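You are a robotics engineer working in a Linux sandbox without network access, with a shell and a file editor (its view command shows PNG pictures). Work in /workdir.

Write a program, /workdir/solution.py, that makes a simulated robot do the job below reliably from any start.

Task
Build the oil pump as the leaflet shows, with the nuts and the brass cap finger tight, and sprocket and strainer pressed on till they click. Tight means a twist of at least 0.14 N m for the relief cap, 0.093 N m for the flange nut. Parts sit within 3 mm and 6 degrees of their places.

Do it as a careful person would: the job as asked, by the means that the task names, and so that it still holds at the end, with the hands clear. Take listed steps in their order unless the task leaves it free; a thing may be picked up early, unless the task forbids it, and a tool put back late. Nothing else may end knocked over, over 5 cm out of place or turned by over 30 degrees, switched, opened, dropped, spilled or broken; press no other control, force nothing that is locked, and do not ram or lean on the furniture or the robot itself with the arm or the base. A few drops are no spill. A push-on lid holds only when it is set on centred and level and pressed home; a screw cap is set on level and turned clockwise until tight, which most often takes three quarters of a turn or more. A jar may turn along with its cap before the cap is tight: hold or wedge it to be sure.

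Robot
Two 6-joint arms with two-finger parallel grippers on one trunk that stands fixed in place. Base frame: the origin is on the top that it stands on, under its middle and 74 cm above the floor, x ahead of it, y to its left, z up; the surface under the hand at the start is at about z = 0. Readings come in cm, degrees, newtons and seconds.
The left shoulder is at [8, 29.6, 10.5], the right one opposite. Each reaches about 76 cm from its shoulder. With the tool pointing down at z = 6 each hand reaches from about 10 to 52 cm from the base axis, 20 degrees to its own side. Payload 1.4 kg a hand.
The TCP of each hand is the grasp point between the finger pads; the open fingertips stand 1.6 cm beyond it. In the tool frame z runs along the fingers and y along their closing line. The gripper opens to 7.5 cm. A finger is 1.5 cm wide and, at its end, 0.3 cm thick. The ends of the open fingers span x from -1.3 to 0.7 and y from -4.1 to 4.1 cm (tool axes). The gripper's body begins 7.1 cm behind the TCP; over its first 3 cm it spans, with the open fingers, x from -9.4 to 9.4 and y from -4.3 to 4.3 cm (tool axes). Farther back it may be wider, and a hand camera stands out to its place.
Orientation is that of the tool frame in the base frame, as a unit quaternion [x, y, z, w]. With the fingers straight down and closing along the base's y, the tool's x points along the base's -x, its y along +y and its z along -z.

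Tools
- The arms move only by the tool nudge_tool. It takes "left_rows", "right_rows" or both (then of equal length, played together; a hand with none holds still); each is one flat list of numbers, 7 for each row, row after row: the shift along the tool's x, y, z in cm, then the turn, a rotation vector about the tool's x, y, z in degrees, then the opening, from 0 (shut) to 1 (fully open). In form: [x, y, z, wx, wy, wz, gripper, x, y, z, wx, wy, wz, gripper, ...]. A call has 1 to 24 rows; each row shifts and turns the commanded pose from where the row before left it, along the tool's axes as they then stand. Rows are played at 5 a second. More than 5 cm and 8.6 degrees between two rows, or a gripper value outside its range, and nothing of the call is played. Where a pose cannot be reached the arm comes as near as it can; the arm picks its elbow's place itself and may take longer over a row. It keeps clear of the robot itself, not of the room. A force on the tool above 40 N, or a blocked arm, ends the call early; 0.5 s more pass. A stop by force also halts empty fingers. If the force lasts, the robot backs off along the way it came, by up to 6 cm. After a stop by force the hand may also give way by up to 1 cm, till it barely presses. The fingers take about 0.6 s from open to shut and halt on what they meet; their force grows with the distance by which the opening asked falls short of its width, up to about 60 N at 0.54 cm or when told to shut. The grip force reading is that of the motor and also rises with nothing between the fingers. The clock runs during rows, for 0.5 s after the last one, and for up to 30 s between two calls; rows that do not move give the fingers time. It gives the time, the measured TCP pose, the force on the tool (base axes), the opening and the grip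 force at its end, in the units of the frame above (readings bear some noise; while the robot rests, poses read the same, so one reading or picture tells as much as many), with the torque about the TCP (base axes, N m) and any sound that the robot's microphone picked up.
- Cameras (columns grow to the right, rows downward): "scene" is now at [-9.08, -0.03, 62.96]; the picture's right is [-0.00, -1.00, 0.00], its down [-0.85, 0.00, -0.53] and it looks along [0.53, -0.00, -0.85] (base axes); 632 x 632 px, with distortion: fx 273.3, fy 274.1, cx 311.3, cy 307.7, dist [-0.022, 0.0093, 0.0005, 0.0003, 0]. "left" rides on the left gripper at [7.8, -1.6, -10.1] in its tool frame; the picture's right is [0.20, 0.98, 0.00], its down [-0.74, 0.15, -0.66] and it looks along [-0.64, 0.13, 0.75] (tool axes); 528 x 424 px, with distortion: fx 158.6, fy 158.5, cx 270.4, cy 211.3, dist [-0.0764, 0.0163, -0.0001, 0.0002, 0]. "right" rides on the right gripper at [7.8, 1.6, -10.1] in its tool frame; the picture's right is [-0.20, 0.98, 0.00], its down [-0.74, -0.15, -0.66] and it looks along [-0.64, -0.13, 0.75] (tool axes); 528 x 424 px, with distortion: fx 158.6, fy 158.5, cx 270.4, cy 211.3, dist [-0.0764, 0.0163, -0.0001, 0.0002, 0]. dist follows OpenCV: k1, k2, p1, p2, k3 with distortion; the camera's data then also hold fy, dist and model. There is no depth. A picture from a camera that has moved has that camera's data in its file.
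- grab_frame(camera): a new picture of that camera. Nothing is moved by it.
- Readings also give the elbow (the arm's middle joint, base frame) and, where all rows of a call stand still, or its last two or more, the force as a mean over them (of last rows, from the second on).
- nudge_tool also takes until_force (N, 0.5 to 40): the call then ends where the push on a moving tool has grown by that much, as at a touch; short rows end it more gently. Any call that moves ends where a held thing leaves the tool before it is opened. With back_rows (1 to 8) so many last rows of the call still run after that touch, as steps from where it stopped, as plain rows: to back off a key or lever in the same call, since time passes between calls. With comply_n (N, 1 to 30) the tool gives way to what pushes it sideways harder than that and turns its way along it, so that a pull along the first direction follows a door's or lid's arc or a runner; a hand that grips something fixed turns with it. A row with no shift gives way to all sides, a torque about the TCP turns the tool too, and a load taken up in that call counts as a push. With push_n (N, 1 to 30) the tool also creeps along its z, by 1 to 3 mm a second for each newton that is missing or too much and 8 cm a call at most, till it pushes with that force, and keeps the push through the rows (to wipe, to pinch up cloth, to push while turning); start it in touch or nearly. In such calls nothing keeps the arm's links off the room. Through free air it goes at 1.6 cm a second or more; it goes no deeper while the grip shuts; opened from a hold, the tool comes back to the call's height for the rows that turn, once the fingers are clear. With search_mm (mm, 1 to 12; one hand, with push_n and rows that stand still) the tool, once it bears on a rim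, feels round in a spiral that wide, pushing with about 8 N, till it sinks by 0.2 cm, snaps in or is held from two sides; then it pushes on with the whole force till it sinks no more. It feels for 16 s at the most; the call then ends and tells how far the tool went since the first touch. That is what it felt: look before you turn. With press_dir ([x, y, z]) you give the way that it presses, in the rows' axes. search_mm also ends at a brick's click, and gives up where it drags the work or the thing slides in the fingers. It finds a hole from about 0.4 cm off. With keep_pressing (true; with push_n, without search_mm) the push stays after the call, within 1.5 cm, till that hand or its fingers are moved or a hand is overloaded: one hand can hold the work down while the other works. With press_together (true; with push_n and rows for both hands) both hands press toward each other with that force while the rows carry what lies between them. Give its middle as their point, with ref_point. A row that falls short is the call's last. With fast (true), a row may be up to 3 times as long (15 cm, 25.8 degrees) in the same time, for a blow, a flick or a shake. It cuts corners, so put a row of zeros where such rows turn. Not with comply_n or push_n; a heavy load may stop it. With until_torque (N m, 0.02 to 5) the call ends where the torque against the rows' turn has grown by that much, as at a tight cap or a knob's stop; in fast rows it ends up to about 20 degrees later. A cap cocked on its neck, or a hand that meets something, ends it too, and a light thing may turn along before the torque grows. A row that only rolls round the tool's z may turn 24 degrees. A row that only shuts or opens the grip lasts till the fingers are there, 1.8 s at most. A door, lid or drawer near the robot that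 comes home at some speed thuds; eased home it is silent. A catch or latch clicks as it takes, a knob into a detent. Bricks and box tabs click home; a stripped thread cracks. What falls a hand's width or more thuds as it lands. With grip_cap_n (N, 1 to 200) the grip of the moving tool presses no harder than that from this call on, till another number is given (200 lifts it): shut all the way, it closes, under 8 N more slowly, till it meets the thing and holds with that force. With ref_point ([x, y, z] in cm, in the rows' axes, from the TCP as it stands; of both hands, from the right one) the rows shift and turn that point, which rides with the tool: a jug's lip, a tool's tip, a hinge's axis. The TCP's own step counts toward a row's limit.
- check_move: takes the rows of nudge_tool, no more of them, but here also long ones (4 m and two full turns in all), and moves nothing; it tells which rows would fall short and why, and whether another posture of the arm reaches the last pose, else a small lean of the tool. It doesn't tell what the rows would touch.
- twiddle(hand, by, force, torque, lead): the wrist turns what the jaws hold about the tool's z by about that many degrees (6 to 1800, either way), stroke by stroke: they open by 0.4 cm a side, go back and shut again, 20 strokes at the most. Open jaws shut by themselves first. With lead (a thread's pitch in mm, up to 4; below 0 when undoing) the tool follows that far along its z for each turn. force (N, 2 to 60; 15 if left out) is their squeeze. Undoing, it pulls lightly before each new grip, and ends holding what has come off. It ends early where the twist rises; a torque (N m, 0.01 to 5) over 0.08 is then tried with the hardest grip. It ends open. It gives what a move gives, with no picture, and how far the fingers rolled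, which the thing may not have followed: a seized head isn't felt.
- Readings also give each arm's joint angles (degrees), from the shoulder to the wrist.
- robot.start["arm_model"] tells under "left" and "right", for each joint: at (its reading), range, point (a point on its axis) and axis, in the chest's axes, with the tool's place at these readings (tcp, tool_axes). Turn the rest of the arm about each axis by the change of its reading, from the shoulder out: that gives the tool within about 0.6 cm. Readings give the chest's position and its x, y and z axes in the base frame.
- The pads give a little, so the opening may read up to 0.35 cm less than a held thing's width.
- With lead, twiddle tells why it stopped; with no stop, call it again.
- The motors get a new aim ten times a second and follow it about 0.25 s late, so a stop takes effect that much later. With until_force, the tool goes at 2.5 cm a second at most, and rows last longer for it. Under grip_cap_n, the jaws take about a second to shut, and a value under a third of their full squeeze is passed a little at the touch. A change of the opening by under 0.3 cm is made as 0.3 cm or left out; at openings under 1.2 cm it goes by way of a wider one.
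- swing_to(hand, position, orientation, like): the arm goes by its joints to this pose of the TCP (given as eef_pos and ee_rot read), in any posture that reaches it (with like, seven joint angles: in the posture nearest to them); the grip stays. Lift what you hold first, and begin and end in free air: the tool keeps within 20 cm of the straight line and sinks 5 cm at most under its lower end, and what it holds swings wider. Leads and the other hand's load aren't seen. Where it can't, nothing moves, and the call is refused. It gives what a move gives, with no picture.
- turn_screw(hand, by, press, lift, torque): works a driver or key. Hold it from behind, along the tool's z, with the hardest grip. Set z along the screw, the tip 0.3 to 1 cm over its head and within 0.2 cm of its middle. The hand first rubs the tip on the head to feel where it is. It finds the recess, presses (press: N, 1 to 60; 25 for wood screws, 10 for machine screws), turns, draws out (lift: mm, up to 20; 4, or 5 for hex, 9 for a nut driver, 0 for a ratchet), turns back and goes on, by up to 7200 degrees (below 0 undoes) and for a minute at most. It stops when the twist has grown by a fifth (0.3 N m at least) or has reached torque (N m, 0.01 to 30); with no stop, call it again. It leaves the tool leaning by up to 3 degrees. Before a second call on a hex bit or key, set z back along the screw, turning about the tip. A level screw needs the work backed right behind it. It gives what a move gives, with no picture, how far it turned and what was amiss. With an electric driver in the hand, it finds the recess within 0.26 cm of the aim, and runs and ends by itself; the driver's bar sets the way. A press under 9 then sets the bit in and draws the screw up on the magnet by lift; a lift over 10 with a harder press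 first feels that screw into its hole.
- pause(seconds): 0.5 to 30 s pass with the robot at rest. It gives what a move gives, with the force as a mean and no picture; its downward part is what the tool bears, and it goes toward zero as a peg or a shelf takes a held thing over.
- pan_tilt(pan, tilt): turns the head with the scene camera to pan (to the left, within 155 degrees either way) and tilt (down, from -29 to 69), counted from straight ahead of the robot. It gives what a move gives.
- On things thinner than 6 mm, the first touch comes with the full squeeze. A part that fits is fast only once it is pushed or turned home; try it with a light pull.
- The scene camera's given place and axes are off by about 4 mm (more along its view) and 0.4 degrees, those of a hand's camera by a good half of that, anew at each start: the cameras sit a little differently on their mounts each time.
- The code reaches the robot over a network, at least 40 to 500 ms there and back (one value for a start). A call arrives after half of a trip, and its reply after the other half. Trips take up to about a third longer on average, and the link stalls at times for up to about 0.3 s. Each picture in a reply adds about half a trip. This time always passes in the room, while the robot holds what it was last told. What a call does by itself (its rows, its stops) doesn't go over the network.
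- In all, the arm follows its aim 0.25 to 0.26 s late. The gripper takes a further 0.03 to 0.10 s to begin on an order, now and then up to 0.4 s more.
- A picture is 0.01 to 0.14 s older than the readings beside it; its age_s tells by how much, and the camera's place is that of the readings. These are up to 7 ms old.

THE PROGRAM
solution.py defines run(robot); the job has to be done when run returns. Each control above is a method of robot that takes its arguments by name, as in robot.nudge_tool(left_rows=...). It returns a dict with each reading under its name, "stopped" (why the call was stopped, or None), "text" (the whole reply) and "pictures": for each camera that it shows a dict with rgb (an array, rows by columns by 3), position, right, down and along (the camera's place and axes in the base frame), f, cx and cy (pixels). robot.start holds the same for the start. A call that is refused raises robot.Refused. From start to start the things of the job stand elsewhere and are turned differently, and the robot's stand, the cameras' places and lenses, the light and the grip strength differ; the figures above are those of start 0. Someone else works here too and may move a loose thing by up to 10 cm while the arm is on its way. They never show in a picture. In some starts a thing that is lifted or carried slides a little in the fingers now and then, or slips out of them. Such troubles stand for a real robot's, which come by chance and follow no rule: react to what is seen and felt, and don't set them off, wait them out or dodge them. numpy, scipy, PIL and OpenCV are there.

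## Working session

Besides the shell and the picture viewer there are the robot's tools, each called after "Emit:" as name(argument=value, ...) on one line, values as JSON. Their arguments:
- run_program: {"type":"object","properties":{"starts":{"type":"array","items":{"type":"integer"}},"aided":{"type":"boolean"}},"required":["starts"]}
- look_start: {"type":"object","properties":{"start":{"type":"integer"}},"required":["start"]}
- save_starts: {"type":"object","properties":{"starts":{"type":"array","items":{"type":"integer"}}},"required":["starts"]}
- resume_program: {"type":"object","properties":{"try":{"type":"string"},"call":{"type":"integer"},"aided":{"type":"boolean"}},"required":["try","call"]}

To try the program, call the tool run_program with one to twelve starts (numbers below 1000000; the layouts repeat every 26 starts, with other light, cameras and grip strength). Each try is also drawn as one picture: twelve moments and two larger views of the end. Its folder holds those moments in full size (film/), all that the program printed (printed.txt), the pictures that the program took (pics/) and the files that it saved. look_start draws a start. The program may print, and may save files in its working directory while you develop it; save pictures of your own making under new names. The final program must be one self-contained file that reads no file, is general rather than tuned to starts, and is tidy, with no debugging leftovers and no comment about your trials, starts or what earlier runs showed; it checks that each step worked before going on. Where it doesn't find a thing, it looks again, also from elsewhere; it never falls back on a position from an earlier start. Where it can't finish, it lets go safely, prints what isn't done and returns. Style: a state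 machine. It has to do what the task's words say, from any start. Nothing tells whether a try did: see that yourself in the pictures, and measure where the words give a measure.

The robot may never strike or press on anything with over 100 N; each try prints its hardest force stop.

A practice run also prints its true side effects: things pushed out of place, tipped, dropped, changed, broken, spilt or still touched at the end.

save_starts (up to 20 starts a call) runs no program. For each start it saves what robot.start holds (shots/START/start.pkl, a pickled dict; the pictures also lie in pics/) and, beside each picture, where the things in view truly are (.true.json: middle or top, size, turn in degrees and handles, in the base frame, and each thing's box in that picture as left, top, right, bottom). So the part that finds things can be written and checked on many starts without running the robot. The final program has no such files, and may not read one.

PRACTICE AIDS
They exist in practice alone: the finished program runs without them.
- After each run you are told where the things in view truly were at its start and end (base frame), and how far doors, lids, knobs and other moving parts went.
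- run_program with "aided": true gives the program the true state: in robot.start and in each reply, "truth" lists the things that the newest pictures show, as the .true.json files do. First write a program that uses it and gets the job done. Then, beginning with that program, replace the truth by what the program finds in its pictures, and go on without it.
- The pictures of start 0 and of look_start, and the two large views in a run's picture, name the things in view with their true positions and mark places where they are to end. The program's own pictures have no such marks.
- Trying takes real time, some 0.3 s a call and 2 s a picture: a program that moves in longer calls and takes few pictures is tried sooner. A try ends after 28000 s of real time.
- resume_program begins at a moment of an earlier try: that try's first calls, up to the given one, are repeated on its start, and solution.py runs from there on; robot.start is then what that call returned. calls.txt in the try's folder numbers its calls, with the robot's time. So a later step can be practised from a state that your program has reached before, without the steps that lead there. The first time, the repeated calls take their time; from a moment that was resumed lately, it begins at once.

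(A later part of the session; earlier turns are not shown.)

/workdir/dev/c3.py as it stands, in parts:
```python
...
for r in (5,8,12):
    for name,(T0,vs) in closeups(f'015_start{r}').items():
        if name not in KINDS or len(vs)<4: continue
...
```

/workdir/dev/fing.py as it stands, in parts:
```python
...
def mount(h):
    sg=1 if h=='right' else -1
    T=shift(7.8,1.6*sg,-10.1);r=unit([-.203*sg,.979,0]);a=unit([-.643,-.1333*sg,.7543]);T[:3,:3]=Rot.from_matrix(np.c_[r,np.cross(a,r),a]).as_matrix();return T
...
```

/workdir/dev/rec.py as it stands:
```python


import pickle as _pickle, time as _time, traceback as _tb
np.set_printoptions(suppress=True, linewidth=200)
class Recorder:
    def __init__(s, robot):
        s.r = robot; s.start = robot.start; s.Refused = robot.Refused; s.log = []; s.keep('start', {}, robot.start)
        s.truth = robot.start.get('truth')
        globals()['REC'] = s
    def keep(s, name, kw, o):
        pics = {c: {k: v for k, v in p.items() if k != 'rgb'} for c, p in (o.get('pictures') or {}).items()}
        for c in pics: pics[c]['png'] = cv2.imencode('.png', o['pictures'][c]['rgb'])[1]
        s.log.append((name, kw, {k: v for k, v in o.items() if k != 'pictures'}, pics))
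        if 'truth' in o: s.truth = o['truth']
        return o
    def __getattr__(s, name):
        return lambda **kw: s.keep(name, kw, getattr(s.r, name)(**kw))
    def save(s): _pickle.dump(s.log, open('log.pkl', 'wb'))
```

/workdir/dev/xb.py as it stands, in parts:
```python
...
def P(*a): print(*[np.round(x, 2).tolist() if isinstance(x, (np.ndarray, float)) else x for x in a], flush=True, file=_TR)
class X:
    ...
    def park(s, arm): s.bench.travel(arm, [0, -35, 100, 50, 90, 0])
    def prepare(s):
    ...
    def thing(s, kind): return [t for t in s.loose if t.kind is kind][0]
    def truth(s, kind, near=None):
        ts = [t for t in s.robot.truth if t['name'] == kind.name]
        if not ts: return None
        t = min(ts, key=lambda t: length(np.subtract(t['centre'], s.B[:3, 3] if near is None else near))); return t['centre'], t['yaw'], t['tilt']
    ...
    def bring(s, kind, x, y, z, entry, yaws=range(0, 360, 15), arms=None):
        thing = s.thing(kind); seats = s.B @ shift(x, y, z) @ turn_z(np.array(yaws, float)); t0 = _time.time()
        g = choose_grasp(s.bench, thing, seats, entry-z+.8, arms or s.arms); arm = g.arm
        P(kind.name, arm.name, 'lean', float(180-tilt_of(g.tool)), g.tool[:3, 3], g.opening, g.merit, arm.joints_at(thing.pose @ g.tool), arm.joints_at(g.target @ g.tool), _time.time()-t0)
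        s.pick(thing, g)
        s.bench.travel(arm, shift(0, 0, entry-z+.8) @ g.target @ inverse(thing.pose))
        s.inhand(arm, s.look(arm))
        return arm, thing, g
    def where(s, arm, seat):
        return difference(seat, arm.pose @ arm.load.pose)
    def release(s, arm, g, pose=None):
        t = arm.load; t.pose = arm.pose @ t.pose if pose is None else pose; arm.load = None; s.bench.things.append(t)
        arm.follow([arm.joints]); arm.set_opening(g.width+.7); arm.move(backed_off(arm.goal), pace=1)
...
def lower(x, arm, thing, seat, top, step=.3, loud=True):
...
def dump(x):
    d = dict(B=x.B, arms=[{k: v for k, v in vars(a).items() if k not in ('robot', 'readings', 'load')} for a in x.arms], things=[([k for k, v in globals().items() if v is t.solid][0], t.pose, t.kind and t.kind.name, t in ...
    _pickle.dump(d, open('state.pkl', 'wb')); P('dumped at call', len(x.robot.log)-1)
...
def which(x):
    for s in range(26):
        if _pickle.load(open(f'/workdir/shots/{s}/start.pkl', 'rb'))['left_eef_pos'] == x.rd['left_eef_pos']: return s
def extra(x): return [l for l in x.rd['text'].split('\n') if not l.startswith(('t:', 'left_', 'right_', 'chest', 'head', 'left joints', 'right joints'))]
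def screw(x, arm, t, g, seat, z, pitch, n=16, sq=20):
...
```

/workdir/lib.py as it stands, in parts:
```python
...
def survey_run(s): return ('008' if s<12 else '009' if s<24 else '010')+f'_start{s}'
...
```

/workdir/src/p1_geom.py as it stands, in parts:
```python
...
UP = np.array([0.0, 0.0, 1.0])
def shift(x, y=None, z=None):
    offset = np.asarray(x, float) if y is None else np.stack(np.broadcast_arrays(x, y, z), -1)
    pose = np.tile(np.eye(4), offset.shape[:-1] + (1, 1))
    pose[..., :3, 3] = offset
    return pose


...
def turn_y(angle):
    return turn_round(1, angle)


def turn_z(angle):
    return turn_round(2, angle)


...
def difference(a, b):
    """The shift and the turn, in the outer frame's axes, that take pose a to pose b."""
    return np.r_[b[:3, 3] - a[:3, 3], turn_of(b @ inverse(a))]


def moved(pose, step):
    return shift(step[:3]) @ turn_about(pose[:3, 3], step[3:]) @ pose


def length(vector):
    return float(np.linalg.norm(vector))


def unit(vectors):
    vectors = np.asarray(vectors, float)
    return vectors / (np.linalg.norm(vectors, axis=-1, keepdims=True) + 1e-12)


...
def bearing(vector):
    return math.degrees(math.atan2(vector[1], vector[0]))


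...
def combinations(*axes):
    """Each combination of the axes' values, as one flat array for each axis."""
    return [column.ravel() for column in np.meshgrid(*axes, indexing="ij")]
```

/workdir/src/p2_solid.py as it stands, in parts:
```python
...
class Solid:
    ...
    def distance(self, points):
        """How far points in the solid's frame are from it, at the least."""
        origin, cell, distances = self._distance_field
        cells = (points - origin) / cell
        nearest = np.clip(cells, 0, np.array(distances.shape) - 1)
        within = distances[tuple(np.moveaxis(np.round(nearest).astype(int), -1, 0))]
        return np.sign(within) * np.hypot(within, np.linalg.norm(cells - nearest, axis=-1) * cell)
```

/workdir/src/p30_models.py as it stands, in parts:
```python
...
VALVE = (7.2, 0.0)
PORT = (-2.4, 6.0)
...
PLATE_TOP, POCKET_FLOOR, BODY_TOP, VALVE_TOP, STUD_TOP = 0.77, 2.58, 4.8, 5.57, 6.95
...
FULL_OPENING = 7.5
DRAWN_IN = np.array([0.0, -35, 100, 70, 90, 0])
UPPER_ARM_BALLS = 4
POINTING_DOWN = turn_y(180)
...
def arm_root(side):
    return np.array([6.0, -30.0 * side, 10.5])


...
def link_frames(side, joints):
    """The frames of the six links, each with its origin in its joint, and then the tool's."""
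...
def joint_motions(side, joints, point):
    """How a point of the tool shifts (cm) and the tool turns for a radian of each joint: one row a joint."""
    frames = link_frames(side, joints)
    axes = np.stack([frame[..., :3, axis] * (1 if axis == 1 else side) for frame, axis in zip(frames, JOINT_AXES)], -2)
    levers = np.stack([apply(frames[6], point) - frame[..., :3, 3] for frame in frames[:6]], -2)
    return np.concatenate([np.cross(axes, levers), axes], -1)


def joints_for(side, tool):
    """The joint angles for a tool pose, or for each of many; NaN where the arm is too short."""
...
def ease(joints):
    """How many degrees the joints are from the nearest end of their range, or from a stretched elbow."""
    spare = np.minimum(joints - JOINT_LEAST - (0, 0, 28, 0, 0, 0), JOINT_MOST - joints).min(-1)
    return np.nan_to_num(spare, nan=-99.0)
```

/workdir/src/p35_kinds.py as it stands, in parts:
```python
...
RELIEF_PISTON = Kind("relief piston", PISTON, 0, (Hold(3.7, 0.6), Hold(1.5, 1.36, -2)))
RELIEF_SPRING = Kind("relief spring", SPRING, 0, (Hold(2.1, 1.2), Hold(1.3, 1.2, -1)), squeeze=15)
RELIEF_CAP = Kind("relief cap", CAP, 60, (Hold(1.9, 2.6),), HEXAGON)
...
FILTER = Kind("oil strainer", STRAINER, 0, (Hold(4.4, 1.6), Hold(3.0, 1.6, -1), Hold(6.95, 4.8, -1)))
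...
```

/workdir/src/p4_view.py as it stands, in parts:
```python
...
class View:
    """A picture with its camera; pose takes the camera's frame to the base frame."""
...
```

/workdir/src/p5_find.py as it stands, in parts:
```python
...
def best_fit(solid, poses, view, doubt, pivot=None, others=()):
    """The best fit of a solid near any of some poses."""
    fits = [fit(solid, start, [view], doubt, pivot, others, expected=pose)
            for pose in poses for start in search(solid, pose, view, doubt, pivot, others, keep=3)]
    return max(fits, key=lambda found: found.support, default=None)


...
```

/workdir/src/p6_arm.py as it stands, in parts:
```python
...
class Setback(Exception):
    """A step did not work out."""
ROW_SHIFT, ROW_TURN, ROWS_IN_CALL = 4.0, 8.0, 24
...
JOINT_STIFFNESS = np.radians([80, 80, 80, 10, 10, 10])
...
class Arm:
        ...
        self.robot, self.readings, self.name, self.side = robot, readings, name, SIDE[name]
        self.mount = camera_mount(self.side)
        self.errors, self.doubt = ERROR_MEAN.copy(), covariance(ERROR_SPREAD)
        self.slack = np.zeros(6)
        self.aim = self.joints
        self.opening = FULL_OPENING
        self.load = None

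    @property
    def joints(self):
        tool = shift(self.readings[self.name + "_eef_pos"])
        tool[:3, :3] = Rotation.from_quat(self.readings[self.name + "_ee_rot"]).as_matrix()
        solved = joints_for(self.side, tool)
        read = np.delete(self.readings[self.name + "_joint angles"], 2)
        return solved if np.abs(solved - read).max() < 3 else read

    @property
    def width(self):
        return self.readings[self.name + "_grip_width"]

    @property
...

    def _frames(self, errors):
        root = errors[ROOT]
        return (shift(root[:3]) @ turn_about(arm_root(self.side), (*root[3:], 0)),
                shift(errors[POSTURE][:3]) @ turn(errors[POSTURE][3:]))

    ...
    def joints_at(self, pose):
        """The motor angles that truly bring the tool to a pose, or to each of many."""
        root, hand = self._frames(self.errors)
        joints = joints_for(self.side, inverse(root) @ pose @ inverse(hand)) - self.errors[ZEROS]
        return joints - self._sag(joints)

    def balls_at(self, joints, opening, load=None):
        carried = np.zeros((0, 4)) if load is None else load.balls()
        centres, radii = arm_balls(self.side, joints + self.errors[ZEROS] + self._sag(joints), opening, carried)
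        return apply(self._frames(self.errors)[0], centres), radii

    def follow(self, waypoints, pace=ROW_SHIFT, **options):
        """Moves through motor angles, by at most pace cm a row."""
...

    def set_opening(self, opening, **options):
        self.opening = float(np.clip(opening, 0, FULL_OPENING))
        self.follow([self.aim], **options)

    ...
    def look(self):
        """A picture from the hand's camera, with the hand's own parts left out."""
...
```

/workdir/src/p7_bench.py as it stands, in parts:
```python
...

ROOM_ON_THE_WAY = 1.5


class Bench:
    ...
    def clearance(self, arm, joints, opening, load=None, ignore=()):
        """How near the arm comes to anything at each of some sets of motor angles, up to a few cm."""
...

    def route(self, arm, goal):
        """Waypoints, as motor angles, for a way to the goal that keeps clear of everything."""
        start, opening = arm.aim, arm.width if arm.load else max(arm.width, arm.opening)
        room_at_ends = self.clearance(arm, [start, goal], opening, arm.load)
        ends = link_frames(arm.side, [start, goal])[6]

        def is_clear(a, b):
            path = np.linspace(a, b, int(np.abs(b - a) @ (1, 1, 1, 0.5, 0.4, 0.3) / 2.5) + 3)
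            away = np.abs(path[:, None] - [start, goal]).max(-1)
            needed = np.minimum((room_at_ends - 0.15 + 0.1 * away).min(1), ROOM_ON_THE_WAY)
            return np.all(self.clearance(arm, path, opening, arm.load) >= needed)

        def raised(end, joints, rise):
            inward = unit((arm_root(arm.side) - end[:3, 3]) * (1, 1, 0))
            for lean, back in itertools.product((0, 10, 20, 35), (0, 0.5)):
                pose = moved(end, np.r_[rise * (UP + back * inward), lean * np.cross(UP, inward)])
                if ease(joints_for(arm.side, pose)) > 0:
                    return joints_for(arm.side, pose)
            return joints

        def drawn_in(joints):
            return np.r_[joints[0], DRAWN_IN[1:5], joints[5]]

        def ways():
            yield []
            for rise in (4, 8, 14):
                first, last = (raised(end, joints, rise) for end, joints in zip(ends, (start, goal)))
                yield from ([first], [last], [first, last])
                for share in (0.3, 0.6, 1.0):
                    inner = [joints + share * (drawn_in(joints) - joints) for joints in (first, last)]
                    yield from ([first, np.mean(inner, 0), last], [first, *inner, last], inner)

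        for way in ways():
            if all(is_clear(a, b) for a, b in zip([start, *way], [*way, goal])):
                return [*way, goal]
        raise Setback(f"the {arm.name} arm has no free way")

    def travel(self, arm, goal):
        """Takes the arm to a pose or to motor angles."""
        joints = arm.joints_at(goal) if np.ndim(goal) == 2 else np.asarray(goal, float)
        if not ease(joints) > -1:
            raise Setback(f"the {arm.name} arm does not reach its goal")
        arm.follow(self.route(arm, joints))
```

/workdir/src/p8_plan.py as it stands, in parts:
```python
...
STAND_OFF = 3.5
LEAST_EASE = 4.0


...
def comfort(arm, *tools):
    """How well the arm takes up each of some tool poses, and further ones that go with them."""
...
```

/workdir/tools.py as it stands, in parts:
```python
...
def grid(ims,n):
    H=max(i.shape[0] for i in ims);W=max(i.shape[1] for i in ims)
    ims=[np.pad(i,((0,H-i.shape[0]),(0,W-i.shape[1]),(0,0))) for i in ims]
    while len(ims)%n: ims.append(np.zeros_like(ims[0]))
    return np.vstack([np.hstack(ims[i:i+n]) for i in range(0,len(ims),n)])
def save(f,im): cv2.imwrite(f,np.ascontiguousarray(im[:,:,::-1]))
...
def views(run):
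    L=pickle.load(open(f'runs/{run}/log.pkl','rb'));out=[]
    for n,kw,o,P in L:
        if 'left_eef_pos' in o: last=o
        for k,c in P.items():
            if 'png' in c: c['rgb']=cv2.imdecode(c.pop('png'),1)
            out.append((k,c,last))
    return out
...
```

View /workdir/tmp/a.png

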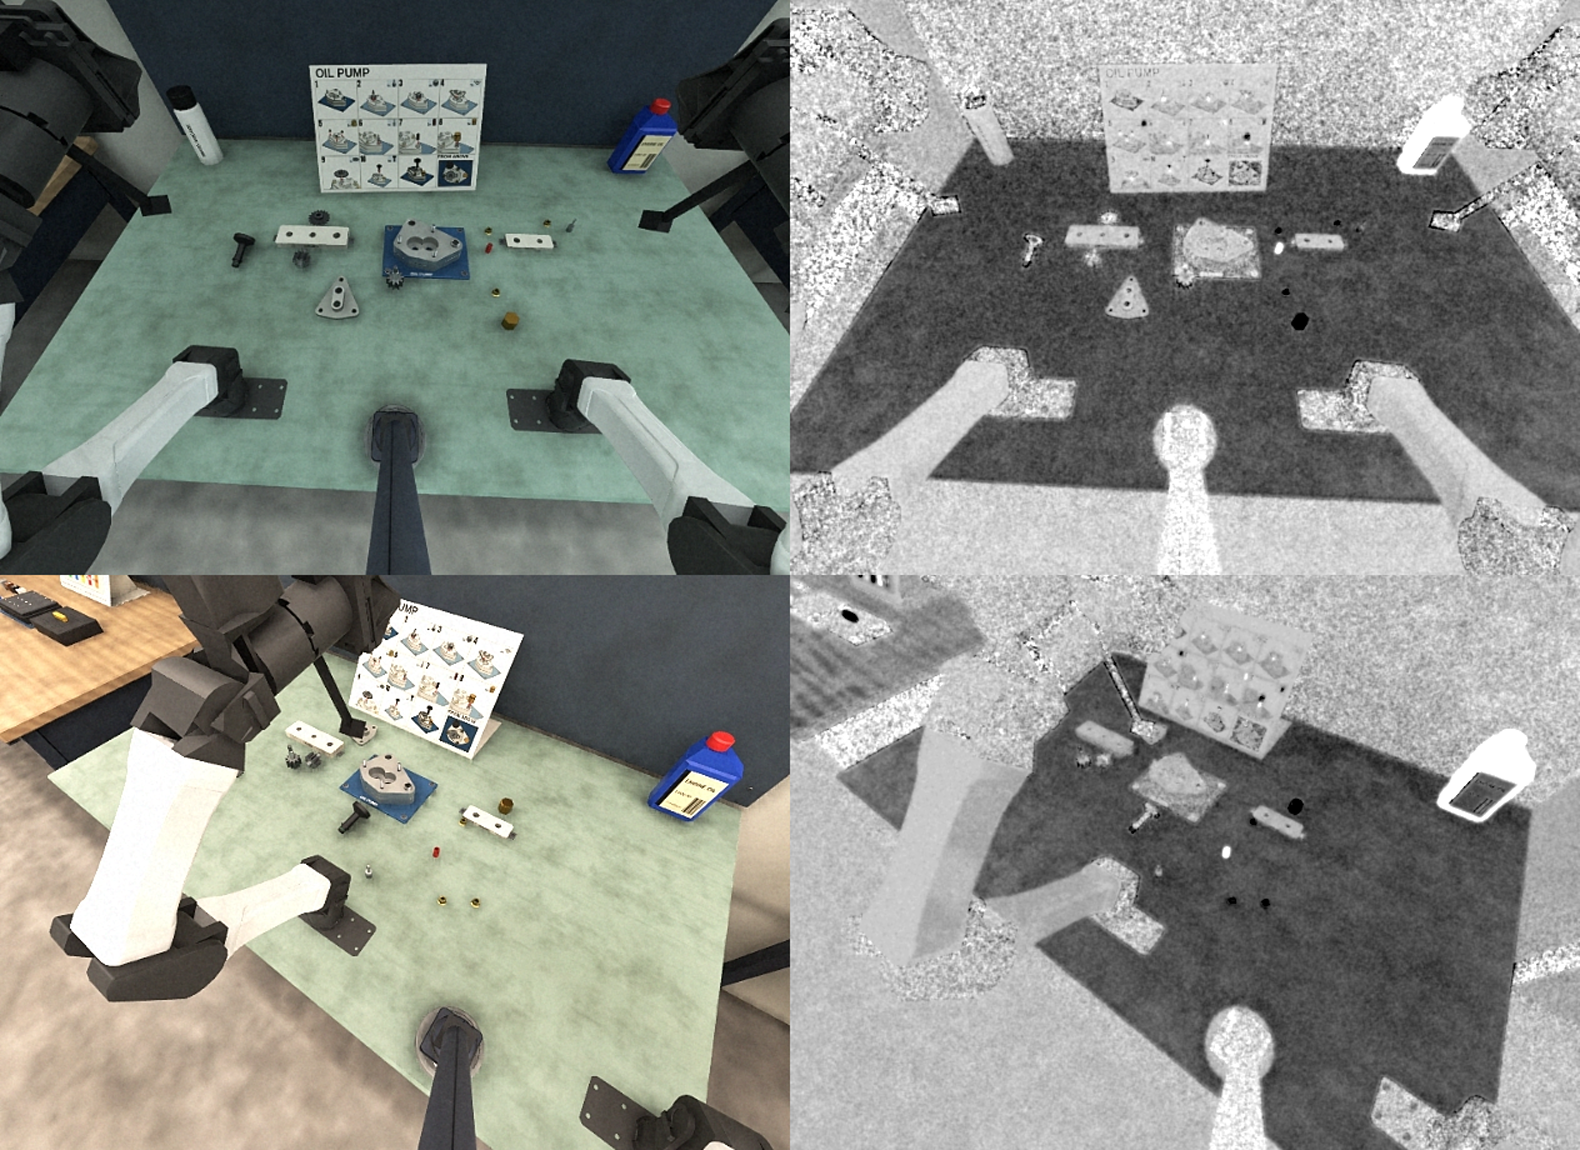

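```bash
cd /workdir && cat > dev/d2.py <<'E'
import sys; sys.path.insert(0,'/workdir')
from lib import *
ims=[]
for r,i in ((5,8),(8,9),(12,12)):
    V=views(f'015_start{r}')
    v=View(V[i+2][1]);c=v.colours
    ims+=[v.rgb[:260][::-1,::-1]]+[np.repeat(np.clip(c[:260,:,k:k+1]*g+o,0,255).astype(np.uint8),3,2)[::-1,::-1] for k,g,o in ((0,1200,80),(1,400,128))]
for s in (3,):
    V=views(survey_run(s))
    v=View(V[1][1]);c=v.colours
    ims+=[v.rgb[:260][::-1,::-1]]+[np.repeat(np.clip(c[:260,:,k:k+1]*g+o,0,255).astype(np.uint8),3,2)[::-1,::-1] for k,g,o in ((0,1200,80),(1,400,128))]
save('tmp/a.png',grid(ims,3))
E
python3 dev/d2.py
```

```text
(no output)
```

View /workdir/tmp/a.png

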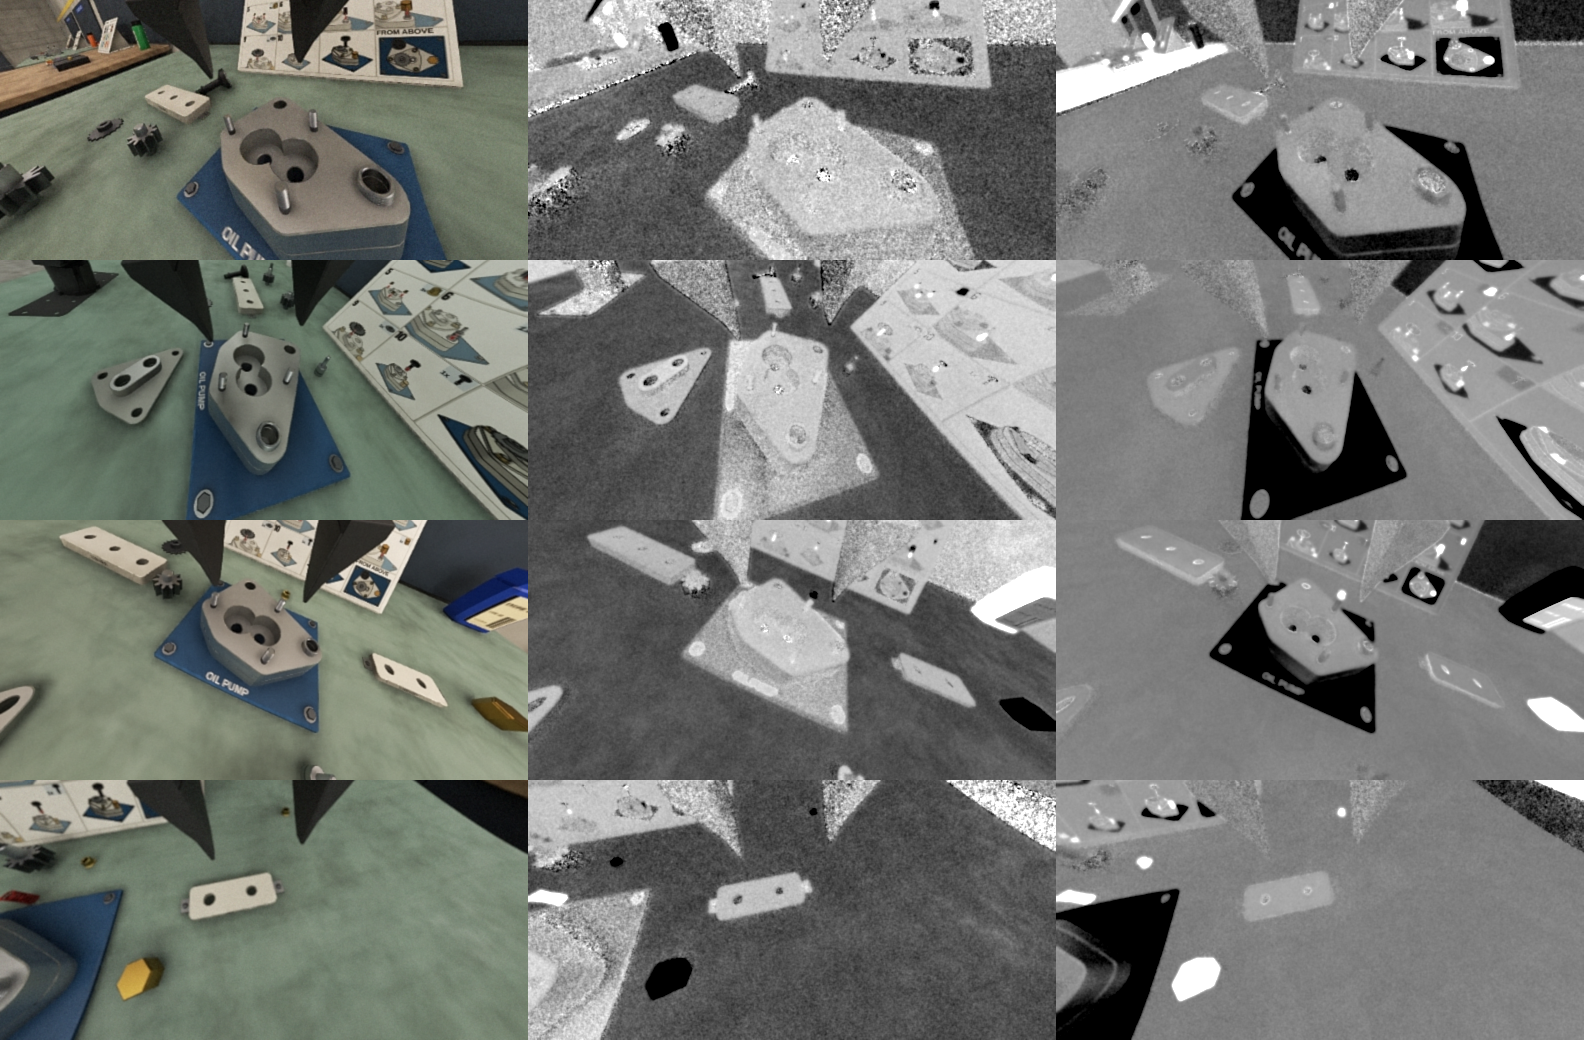

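```bash
cd /workdir && python3 - <<'E'
s=open('src/p7_bench.py').read()
a=s.index('    def route(');b=s.index('    def travel(')
s=s[:a]+'''    def route(self, arm, goal):
        """Waypoints, as motor angles, for a way to the goal that passes over the parts and clear of everything."""
        ends, opening = np.array([arm.aim, goal]), arm.width if arm.load else max(arm.width, arm.opening)
        room_at_ends = self.clearance(arm, ends, opening, arm.load)
        tools = link_frames(arm.side, ends)[6]
        centres, radii = arm.balls_at(ends, opening, arm.load)
        climbs = np.maximum(CRUISING_HEIGHT - (centres[..., 2] - radii).min(1), 0)

        def is_clear(a, b, widening):
            path = np.linspace(a, b, int(np.abs(b - a) @ (1, 1, 1, 0.5, 0.4, 0.3) / 2.5) + 3)
            away = np.abs(path[:, None] - ends).max(-1)
            needed = np.minimum((room_at_ends - 0.15 + widening * away).min(1), ROOM_ON_THE_WAY)
            return np.all(self.clearance(arm, path, opening, arm.load) >= needed)

        def raised(end, rise, back):
            inward = unit((arm_root(arm.side) - tools[end, :3, 3]) * (1, 1, 0))
            for lean, more in itertools.product((0, 10, -10, 20, 35), (0, rise / 2)):
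                pose = moved(tools[end], np.r_[rise * UP + (back + more) * inward, lean * np.cross(UP, inward)])
                if ease(joints_for(arm.side, pose)) > 0:
                    return joints_for(arm.side, pose)
            return ends[end]

        def ways():
            if length((tools[1] - tools[0])[:2, 3]) < 4:
                yield []
            for rise, back in ((0, 0), (3, 0), (7, 0), (3, 4), (12, 0), (8, 8)):
                first, last = (raised(end, climbs[end] + rise, back) for end in (0, 1))
                yield [first, last]
                for share in (0.3, 0.6, 1.0):
                    inner = [joints + share * np.r_[0, (DRAWN_IN - joints)[1:5], 0] for joints in (first, last)]
                    yield from ([first, np.mean(inner, 0), last], [first, *inner, last])

        choices = sorted((np.array([ends[0], *way, goal]) for way in ways()),
                         key=lambda way: np.linalg.norm(np.diff(way, axis=0), axis=1).sum())
        for widening, way in itertools.product((0.1, 0.025), choices):
            if all(is_clear(a, b, widening) for a, b in zip(way, way[1:])):
                return [b for a, b in zip(way, way[1:]) if length(b - a) > 0] or [goal]
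        raise Setback(f"the {arm.name} arm has no free way")

'''+s[b:]
s=s.replace("ROOM_ON_THE_WAY = 1.5","ROOM_ON_THE_WAY = 1.5\nCRUISING_HEIGHT = 6.0")
s=s.replace("arm.follow(self.route(arm, joints))","arm.follow(self.route(arm, joints), 2.5 if arm.load else ROW_SHIFT)")
open('src/p7_bench.py','w').write(s)
s=open('src/p8_plan.py').read()
s+='''

def viewpoints(bench, point, distance, arms, aside=0):
    """Yields arms and tool poses, the best first, whose camera looks at a point from a distance."""
    turns, pitches = combinations(np.arange(-75, 76, 15), np.arange(-15, 56, 5))
    options = []
    for arm in arms:
        heading = bearing(point - arm_root(arm.side))
        tools = (shift(point) @ turn_z(heading + turns) @ turn_y(-pitches - LOOK_AHEAD) @ shift(0, 0, distance)
                 @ turn_y(LOOK_AHEAD) @ POINTING_DOWN @ shift(-arm.mount[:3, 3]))
        merits = comfort(arm, tools) - np.abs(turns - aside) / 20 - np.abs(pitches - 18) / 10 - arm.is_parked
        options += [(merit, arm, tool) for merit, tool in zip(merits, tools) if np.isfinite(merit)]
    for _, arm, tool in sorted(options, key=lambda option: -option[0]):
        if bench.clearance(arm, arm.joints_at(tool), FULL_OPENING)[0] > ROOM_ON_THE_WAY:
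            yield arm, tool
'''
s=s.replace("LEAST_EASE = 4.0","LEAST_EASE = 4.0\nLOOK_AHEAD = 14")
open('src/p8_plan.py','w').write(s)
s=open('src/p6_arm.py').read()
s=s.replace('''    def _frames(self, errors):''','''    @property
    def is_parked(self):
        return length(self.aim - PARKED) < 1

    def _frames(self, errors):''')
s=s.replace('''    def set_opening(self''','''    def bear_down(self, point, force):
        """Aims the motors so that a point of the tool, which rests on something, presses straight down."""
        joints = self.joints
        torques = -force * joint_motions(self.side, joints, point)[:, 2] / 100
        self.follow([joints + torques / JOINT_STIFFNESS], 0.6)

    def set_opening(self''')
open('src/p6_arm.py','w').write(s)
s=open('src/p30_models.py').read()
s=s.replace("UPPER_ARM_BALLS = 4","PARKED = np.array([0.0, -35, 100, 50, 90, 0])\nUPPER_ARM_BALLS = 4")
open('src/p30_models.py','w').write(s)
E
cat >> dev/xb.py <<'E'
def view_at(x, p, d=22, aside=0):
    arm, T = next(viewpoints(x.bench, np.asarray(p, float), d, x.arms, aside))
    for o in x.arms:
        if o is not arm and not o.is_parked: x.park(o)
    arm.opening = 7.5; x.bench.travel(arm, T); return arm, x.look(arm)
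def lying(x, kind, tilt):
    t = x.thing(kind); arm, v = view_at(x, t.middle*(1, 1, 0)); pv = shift(t.middle)
    f = best_fit(t.solid, [pv @ turn_z(a) @ turn_y(tilt) @ shift(0, 0, -t.solid.height/2) for a in range(0, 360, 30)], v, [.6, .6, .15, 1, 1, 10], pv)
    t.pose = f.pose; P('lying', f.support)
def keepview(v): return (v.rgb, v.pose, v.usable, v.focal, v.centre, v.lens)
E
cat > dev/x4.py <<'E'
def press(x, arm, t, seat, forces):
    for F in forces:
        try: arm.bear_down(t.pose[:3, 3], F)
        except Setback as e: P(str(e))
        P(F, x.where(arm, seat), x.F(arm), difference(arm.pose, arm.goal), extra(x)); arm.look(); P(x.truth(t.kind))
        if 'snap' in x.rd['text']: break
def go(x):
    s = which(x); x.prepare()
    if s in (8, 10):
        arm, t, g = x.bring(RELIEF_PISTON, *VALVE, 2.7, VALVE_TOP)
        lower(x, arm, t, g.target, VALVE_TOP-2.7, .5); x.release(arm, g); x.look(arm); tr = x.truth(RELIEF_PISTON); P(tr)
        z = tr[0][2]-2.1 if tr else 2.7; t.pose = x.B @ shift(*VALVE, z)
        arm, t, g = x.bring(RELIEF_SPRING, *VALVE, z+2, z+4.2)
        lower(x, arm, t, g.target, 2.2, .5); x.release(arm, g); x.look(arm); P(x.truth(RELIEF_SPRING)); dump(x)
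        arm, t, g = x.bring(RELIEF_CAP, *VALVE, BODY_TOP, 7.5)
        lower(x, arm, t, g.target, 2.7, .5)
        screw(x, arm, t, g, g.target, x.where(arm, g.target)[2], .1); x.release(arm, g); x.look(arm); P(x.truth(RELIEF_CAP))
    else:
        lying(x, FILTER, 76)
        if s == 12: FILTER.holds = FILTER.holds[2:]
        else: FILTER.holds = FILTER.holds[:2]
        FILTER.squeeze = 60
        arm, t, g = x.bring(FILTER, *PORT, 3.3, BODY_TOP)
        lower(x, arm, t, g.target, 1.5, .3); press(x, arm, t, g.target, (5, 10, 14, 18, 22, 26, 30, 34)); x.release(arm, g); x.look(arm); P(x.truth(FILTER))
E
./mk.sh dev/rec.py dev/xb.py dev/x4.py
```

```text
1367 lines
```

Emit:
run_program(starts=[8,10,12,5], aided=true)

```text
start 8: the program crashed; ended at 78 s after 64 calls; force stops 0; side effects: none; picture: runs/016_start8/film.png
truly, at the start (base frame, cm): long shaft gear middle [51.7, 39.9, 3.7], turned 145.0 degrees; short shaft gear middle [52.9, 25.7, 2.4], turned 27.0 degrees; pump cover middle [26.6, 7.8, 1.1], turned -131.0 degrees; relief piston middle [51.1, 6.1, 2.1], turned -69.0 degrees; relief spring middle [21.4, -20.6, 1.3], turned 13.0 degrees; flange nut middle [30.9, -8.8, 0.6], turned 29.0 degrees; flange nut middle [23.2, -9.1, 0.6], turned 111.0 degrees; flange nut middle [38.0, -18.4, 0.6], turned -159.0 degrees; relief cap middle [21.6, -28.3, 1.5], turned -148.0 degrees; drive sprocket middle [31.8, 26.1, 0.7], turned 77.0 degrees; oil strainer middle [41.3, 42.4, 1.6], turned 126.0 degrees; leaflet middle [69.7, -3.0, 13.3], turned -87.0 degrees; engine oil bottle middle [73.0, -55.0, 10.2], turned -89.0 degrees
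truly, at the end (base frame, cm): short shaft gear middle [52.9, 25.7, 2.4], turned 27.0 degrees; pump cover middle [26.6, 7.8, 1.1], turned -131.0 degrees; relief piston middle [39.0, -2.2, 7.3], turned -76.0 degrees; relief spring middle [21.4, -20.6, 1.3], turned 13.0 degrees; flange nut middle [30.9, -8.8, 0.6], turned 29.0 degrees; flange nut middle [23.2, -9.1, 0.6], turned 111.0 degrees; flange nut middle [38.0, -18.4, 0.6], turned -159.0 degrees; relief cap middle [21.6, -28.3, 1.5], turned -148.0 degrees; drive sprocket middle [31.8, 26.1, 0.7], turned 77.0 degrees; oil strainer middle [41.3, 42.4, 1.6], turned 126.0 degrees; leaflet middle [69.7, -3.0, 13.3], turned -87.0 degrees
Traceback (most recent call last):
  File "solution.py", line 1268, in run
    try: go(X(robot))
         ~~^^^^^^^^^^
  File "solution.py", line 1356, in go
    arm, t, g = x.bring(RELIEF_SPRING, *VALVE, z+2, z+4.2)
                ~~~~~~~^^^^^^^^^^^^^^^^^^^^^^^^^^^^^^^^^^^
  File "solution.py", line 1256, in bring
    s.pick(thing, g)
    ~~~~~~^^^^^^^^^^
  File "solution.py", line 1234, in pick
    if k == 0: s.bench.travel(arm, T)
               ~~~~~~~~~~~~~~^^^^^^^^
  File "solution.py", line 1061, in travel
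    arm.follow(self.route(arm, joints), 2.5 if arm.load else ROW_SHIFT)
               ~~~~~~~~~~^^^^^^^^^^^^^
  File "solution.py", line 1054, in route
    raise Setback(f"the {arm.name} arm has no free way")
<run_path>.Setback: the left arm has no free way

start 10: the program crashed; ended at 142 s after 102 calls; force stops 0; side effects: op cap is still touched; picture: runs/016_start10/film.png
truly, at the start (base frame, cm): long shaft gear middle [30.6, 0.8, 3.7], turned 60.0 degrees; short shaft gear middle [35.8, 22.2, 1.8], turned 88.0 degrees; pump cover middle [27.1, 12.7, 1.1], turned -179.0 degrees; relief piston middle [48.4, -41.9, 2.1], turned -59.0 degrees; relief spring middle [41.0, -20.8, 1.3], turned 171.0 degrees; flange nut middle [29.6, -21.1, 0.6], turned 173.0 degrees; flange nut middle [50.3, -37.0, 0.6], turned 166.0 degrees; flange nut middle [47.2, -21.8, 0.6], turned 111.0 degrees; relief cap middle [22.3, -22.6, 1.5], turned 29.0 degrees; drive sprocket middle [50.0, 20.8, 0.7], turned 136.0 degrees; oil strainer middle [37.3, 37.0, 1.6], turned 105.0 degrees; leaflet middle [70.0, 1.4, 13.3], turned -86.0 degrees; white grease can middle [73.0, 57.0, 9.7], turned -89.0 degrees; white grease can cap middle [73.0, 57.0, 18.7], turned -89.0 degrees
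truly, at the end (base frame, cm): long shaft gear middle [30.6, 0.8, 3.7], turned 60.0 degrees; short shaft gear middle [35.8, 22.2, 1.8], turned 88.0 degrees; pump cover middle [27.1, 12.7, 1.1], turned -179.0 degrees; relief piston middle [39.2, -13.0, 7.7], turned 28.0 degrees; relief spring middle [37.5, -10.2, 5.4], turned -149.0 degrees; flange nut middle [29.6, -21.1, 0.6], turned 173.0 degrees; flange nut middle [47.2, -21.8, 0.6], turned 111.0 degrees; relief cap middle [22.1, -22.7, 3.2], turned 28.0 degrees; drive sprocket middle [50.0, 20.8, 0.7], turned 136.0 degrees; oil strainer middle [37.3, 37.0, 1.6], turned 105.0 degrees
Traceback (most recent call last):
  File "solution.py", line 1268, in run
    try: go(X(robot))
         ~~^^^^^^^^^^
  File "solution.py", line 1358, in go
    arm, t, g = x.bring(RELIEF_CAP, *VALVE, BODY_TOP, 7.5)
                ~~~~~~~^^^^^^^^^^^^^^^^^^^^^^^^^^^^^^^^^^^
  File "solution.py", line 1257, in bring
    s.bench.travel(arm, shift(0, 0, entry-z+.8) @ g.target @ inverse(thing.pose))
    ~~~~~~~~~~~~~~^^^^^^^^^^^^^^^^^^^^^^^^^^^^^^^^^^^^^^^^^^^^^^^^^^^^^^^^^^^^^^^
  File "solution.py", line 1061, in travel
    arm.follow(self.route(arm, joints), 2.5 if arm.load else ROW_SHIFT)
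               ~~~~~~~~~~^^^^^^^^^^^^^
  File "solution.py", line 1054, in route
    raise Setback(f"the {arm.name} arm has no free way")
<run_path>.Setback: the right arm has no free way

start 12: the program ran to its end; ended at 95 s after 69 calls; force stops 0; side effects: none; picture: runs/016_start12/film.png
truly, at the start (base frame, cm): long shaft gear middle [22.7, 36.6, 3.7], turned 77.0 degrees; short shaft gear middle [40.7, 18.1, 2.4], turned -125.0 degrees; pump cover middle [21.0, 19.6, 1.1], turned 51.0 degrees; relief piston middle [29.6, -4.9, 2.1], turned -158.0 degrees; relief spring middle [34.0, -37.9, 1.3], turned -53.0 degrees; flange nut middle [51.5, 0.8, 0.6], turned -133.0 degrees; flange nut middle [15.3, 1.6, 0.6], turned -58.0 degrees; flange nut middle [23.6, -14.2, 0.6], turned 127.0 degrees; relief cap middle [44.6, -34.5, 1.5], turned 13.0 degrees; drive sprocket middle [51.7, 25.8, 0.7], turned -80.0 degrees; oil strainer middle [21.4, -1.3, 1.6], turned -111.0 degrees; leaflet middle [68.4, -1.5, 13.3], turned -91.0 degrees; engine oil bottle middle [73.0, -55.0, 10.2], turned -89.0 degrees
truly, at the end (base frame, cm): long shaft gear middle [22.7, 36.6, 3.7], turned 77.0 degrees; short shaft gear middle [40.7, 18.1, 2.4], turned -125.0 degrees; pump cover middle [21.0, 19.6, 1.1], turned 51.0 degrees; relief piston middle [29.6, -4.9, 2.1], turned -158.0 degrees; relief spring middle [34.0, -37.9, 1.3], turned -53.0 degrees; flange nut middle [51.5, 0.8, 0.6], turned -133.0 degrees; flange nut middle [15.3, 1.6, 0.6], turned -58.0 degrees; flange nut middle [23.6, -14.2, 0.6], turned 127.0 degrees; relief cap middle [44.6, -34.5, 1.5], turned 13.0 degrees; drive sprocket middle [51.7, 25.8, 0.7], turned -80.0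 degrees; oil strainer middle [45.0, 7.4, 7.0], turned -180.0 degrees; leaflet middle [68.4, -1.5, 13.3], turned -91.0 degrees

start 5: the program ran to its end; ended at 114 s after 91 calls; force stops 0; side effects: none; picture: runs/016_start5/film.png
truly, at the start (base frame, cm): long shaft gear middle [24.0, 29.6, 3.7], turned -173.0 degrees; short shaft gear middle [34.3, 22.9, 2.4], turned -34.0 degrees; pump cover middle [17.2, -3.8, 1.1], turned -3.0 degrees; relief piston middle [38.8, -9.6, 2.1], turned 21.0 degrees; relief spring middle [31.5, -39.0, 1.3], turned 174.0 degrees; flange nut middle [26.3, -12.6, 0.6], turned -72.0 degrees; flange nut middle [20.4, -16.5, 0.6], turned -150.0 degrees; flange nut middle [20.4, -23.5, 0.6], turned 163.0 degrees; relief cap middle [21.9, -29.7, 1.5], turned 11.0 degrees; drive sprocket middle [32.1, 37.6, 0.7], turned 127.0 degrees; oil strainer middle [49.3, 26.2, 1.6], turned -147.0 degrees; leaflet middle [70.1, 6.9, 13.3], turned -87.0 degrees; engine oil bottle middle [73.0, -55.0, 10.2], turned -89.0 degrees
truly, at the end (base frame, cm): long shaft gear middle [24.0, 29.6, 3.7], turned -173.0 degrees; short shaft gear middle [34.3, 22.9, 2.4], turned -34.0 degrees; pump cover middle [17.2, -3.8, 1.1], turned -3.0 degrees; relief piston middle [38.8, -9.6, 2.1], turned 21.0 degrees; flange nut middle [26.3, -12.6, 0.6], turned -72.0 degrees; flange nut middle [20.4, -16.5, 0.6], turned -150.0 degrees; flange nut middle [20.4, -23.5, 0.6], turned 163.0 degrees; relief cap middle [21.9, -29.7, 1.5], turned 11.0 degrees; drive sprocket middle [32.1, 37.6, 0.7], turned 127.0 degrees; oil strainer middle [50.4, 28.2, 1.7], turned 97.0 degrees; leaflet middle [70.1, 6.9, 13.3], turned -87.0 degrees
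```

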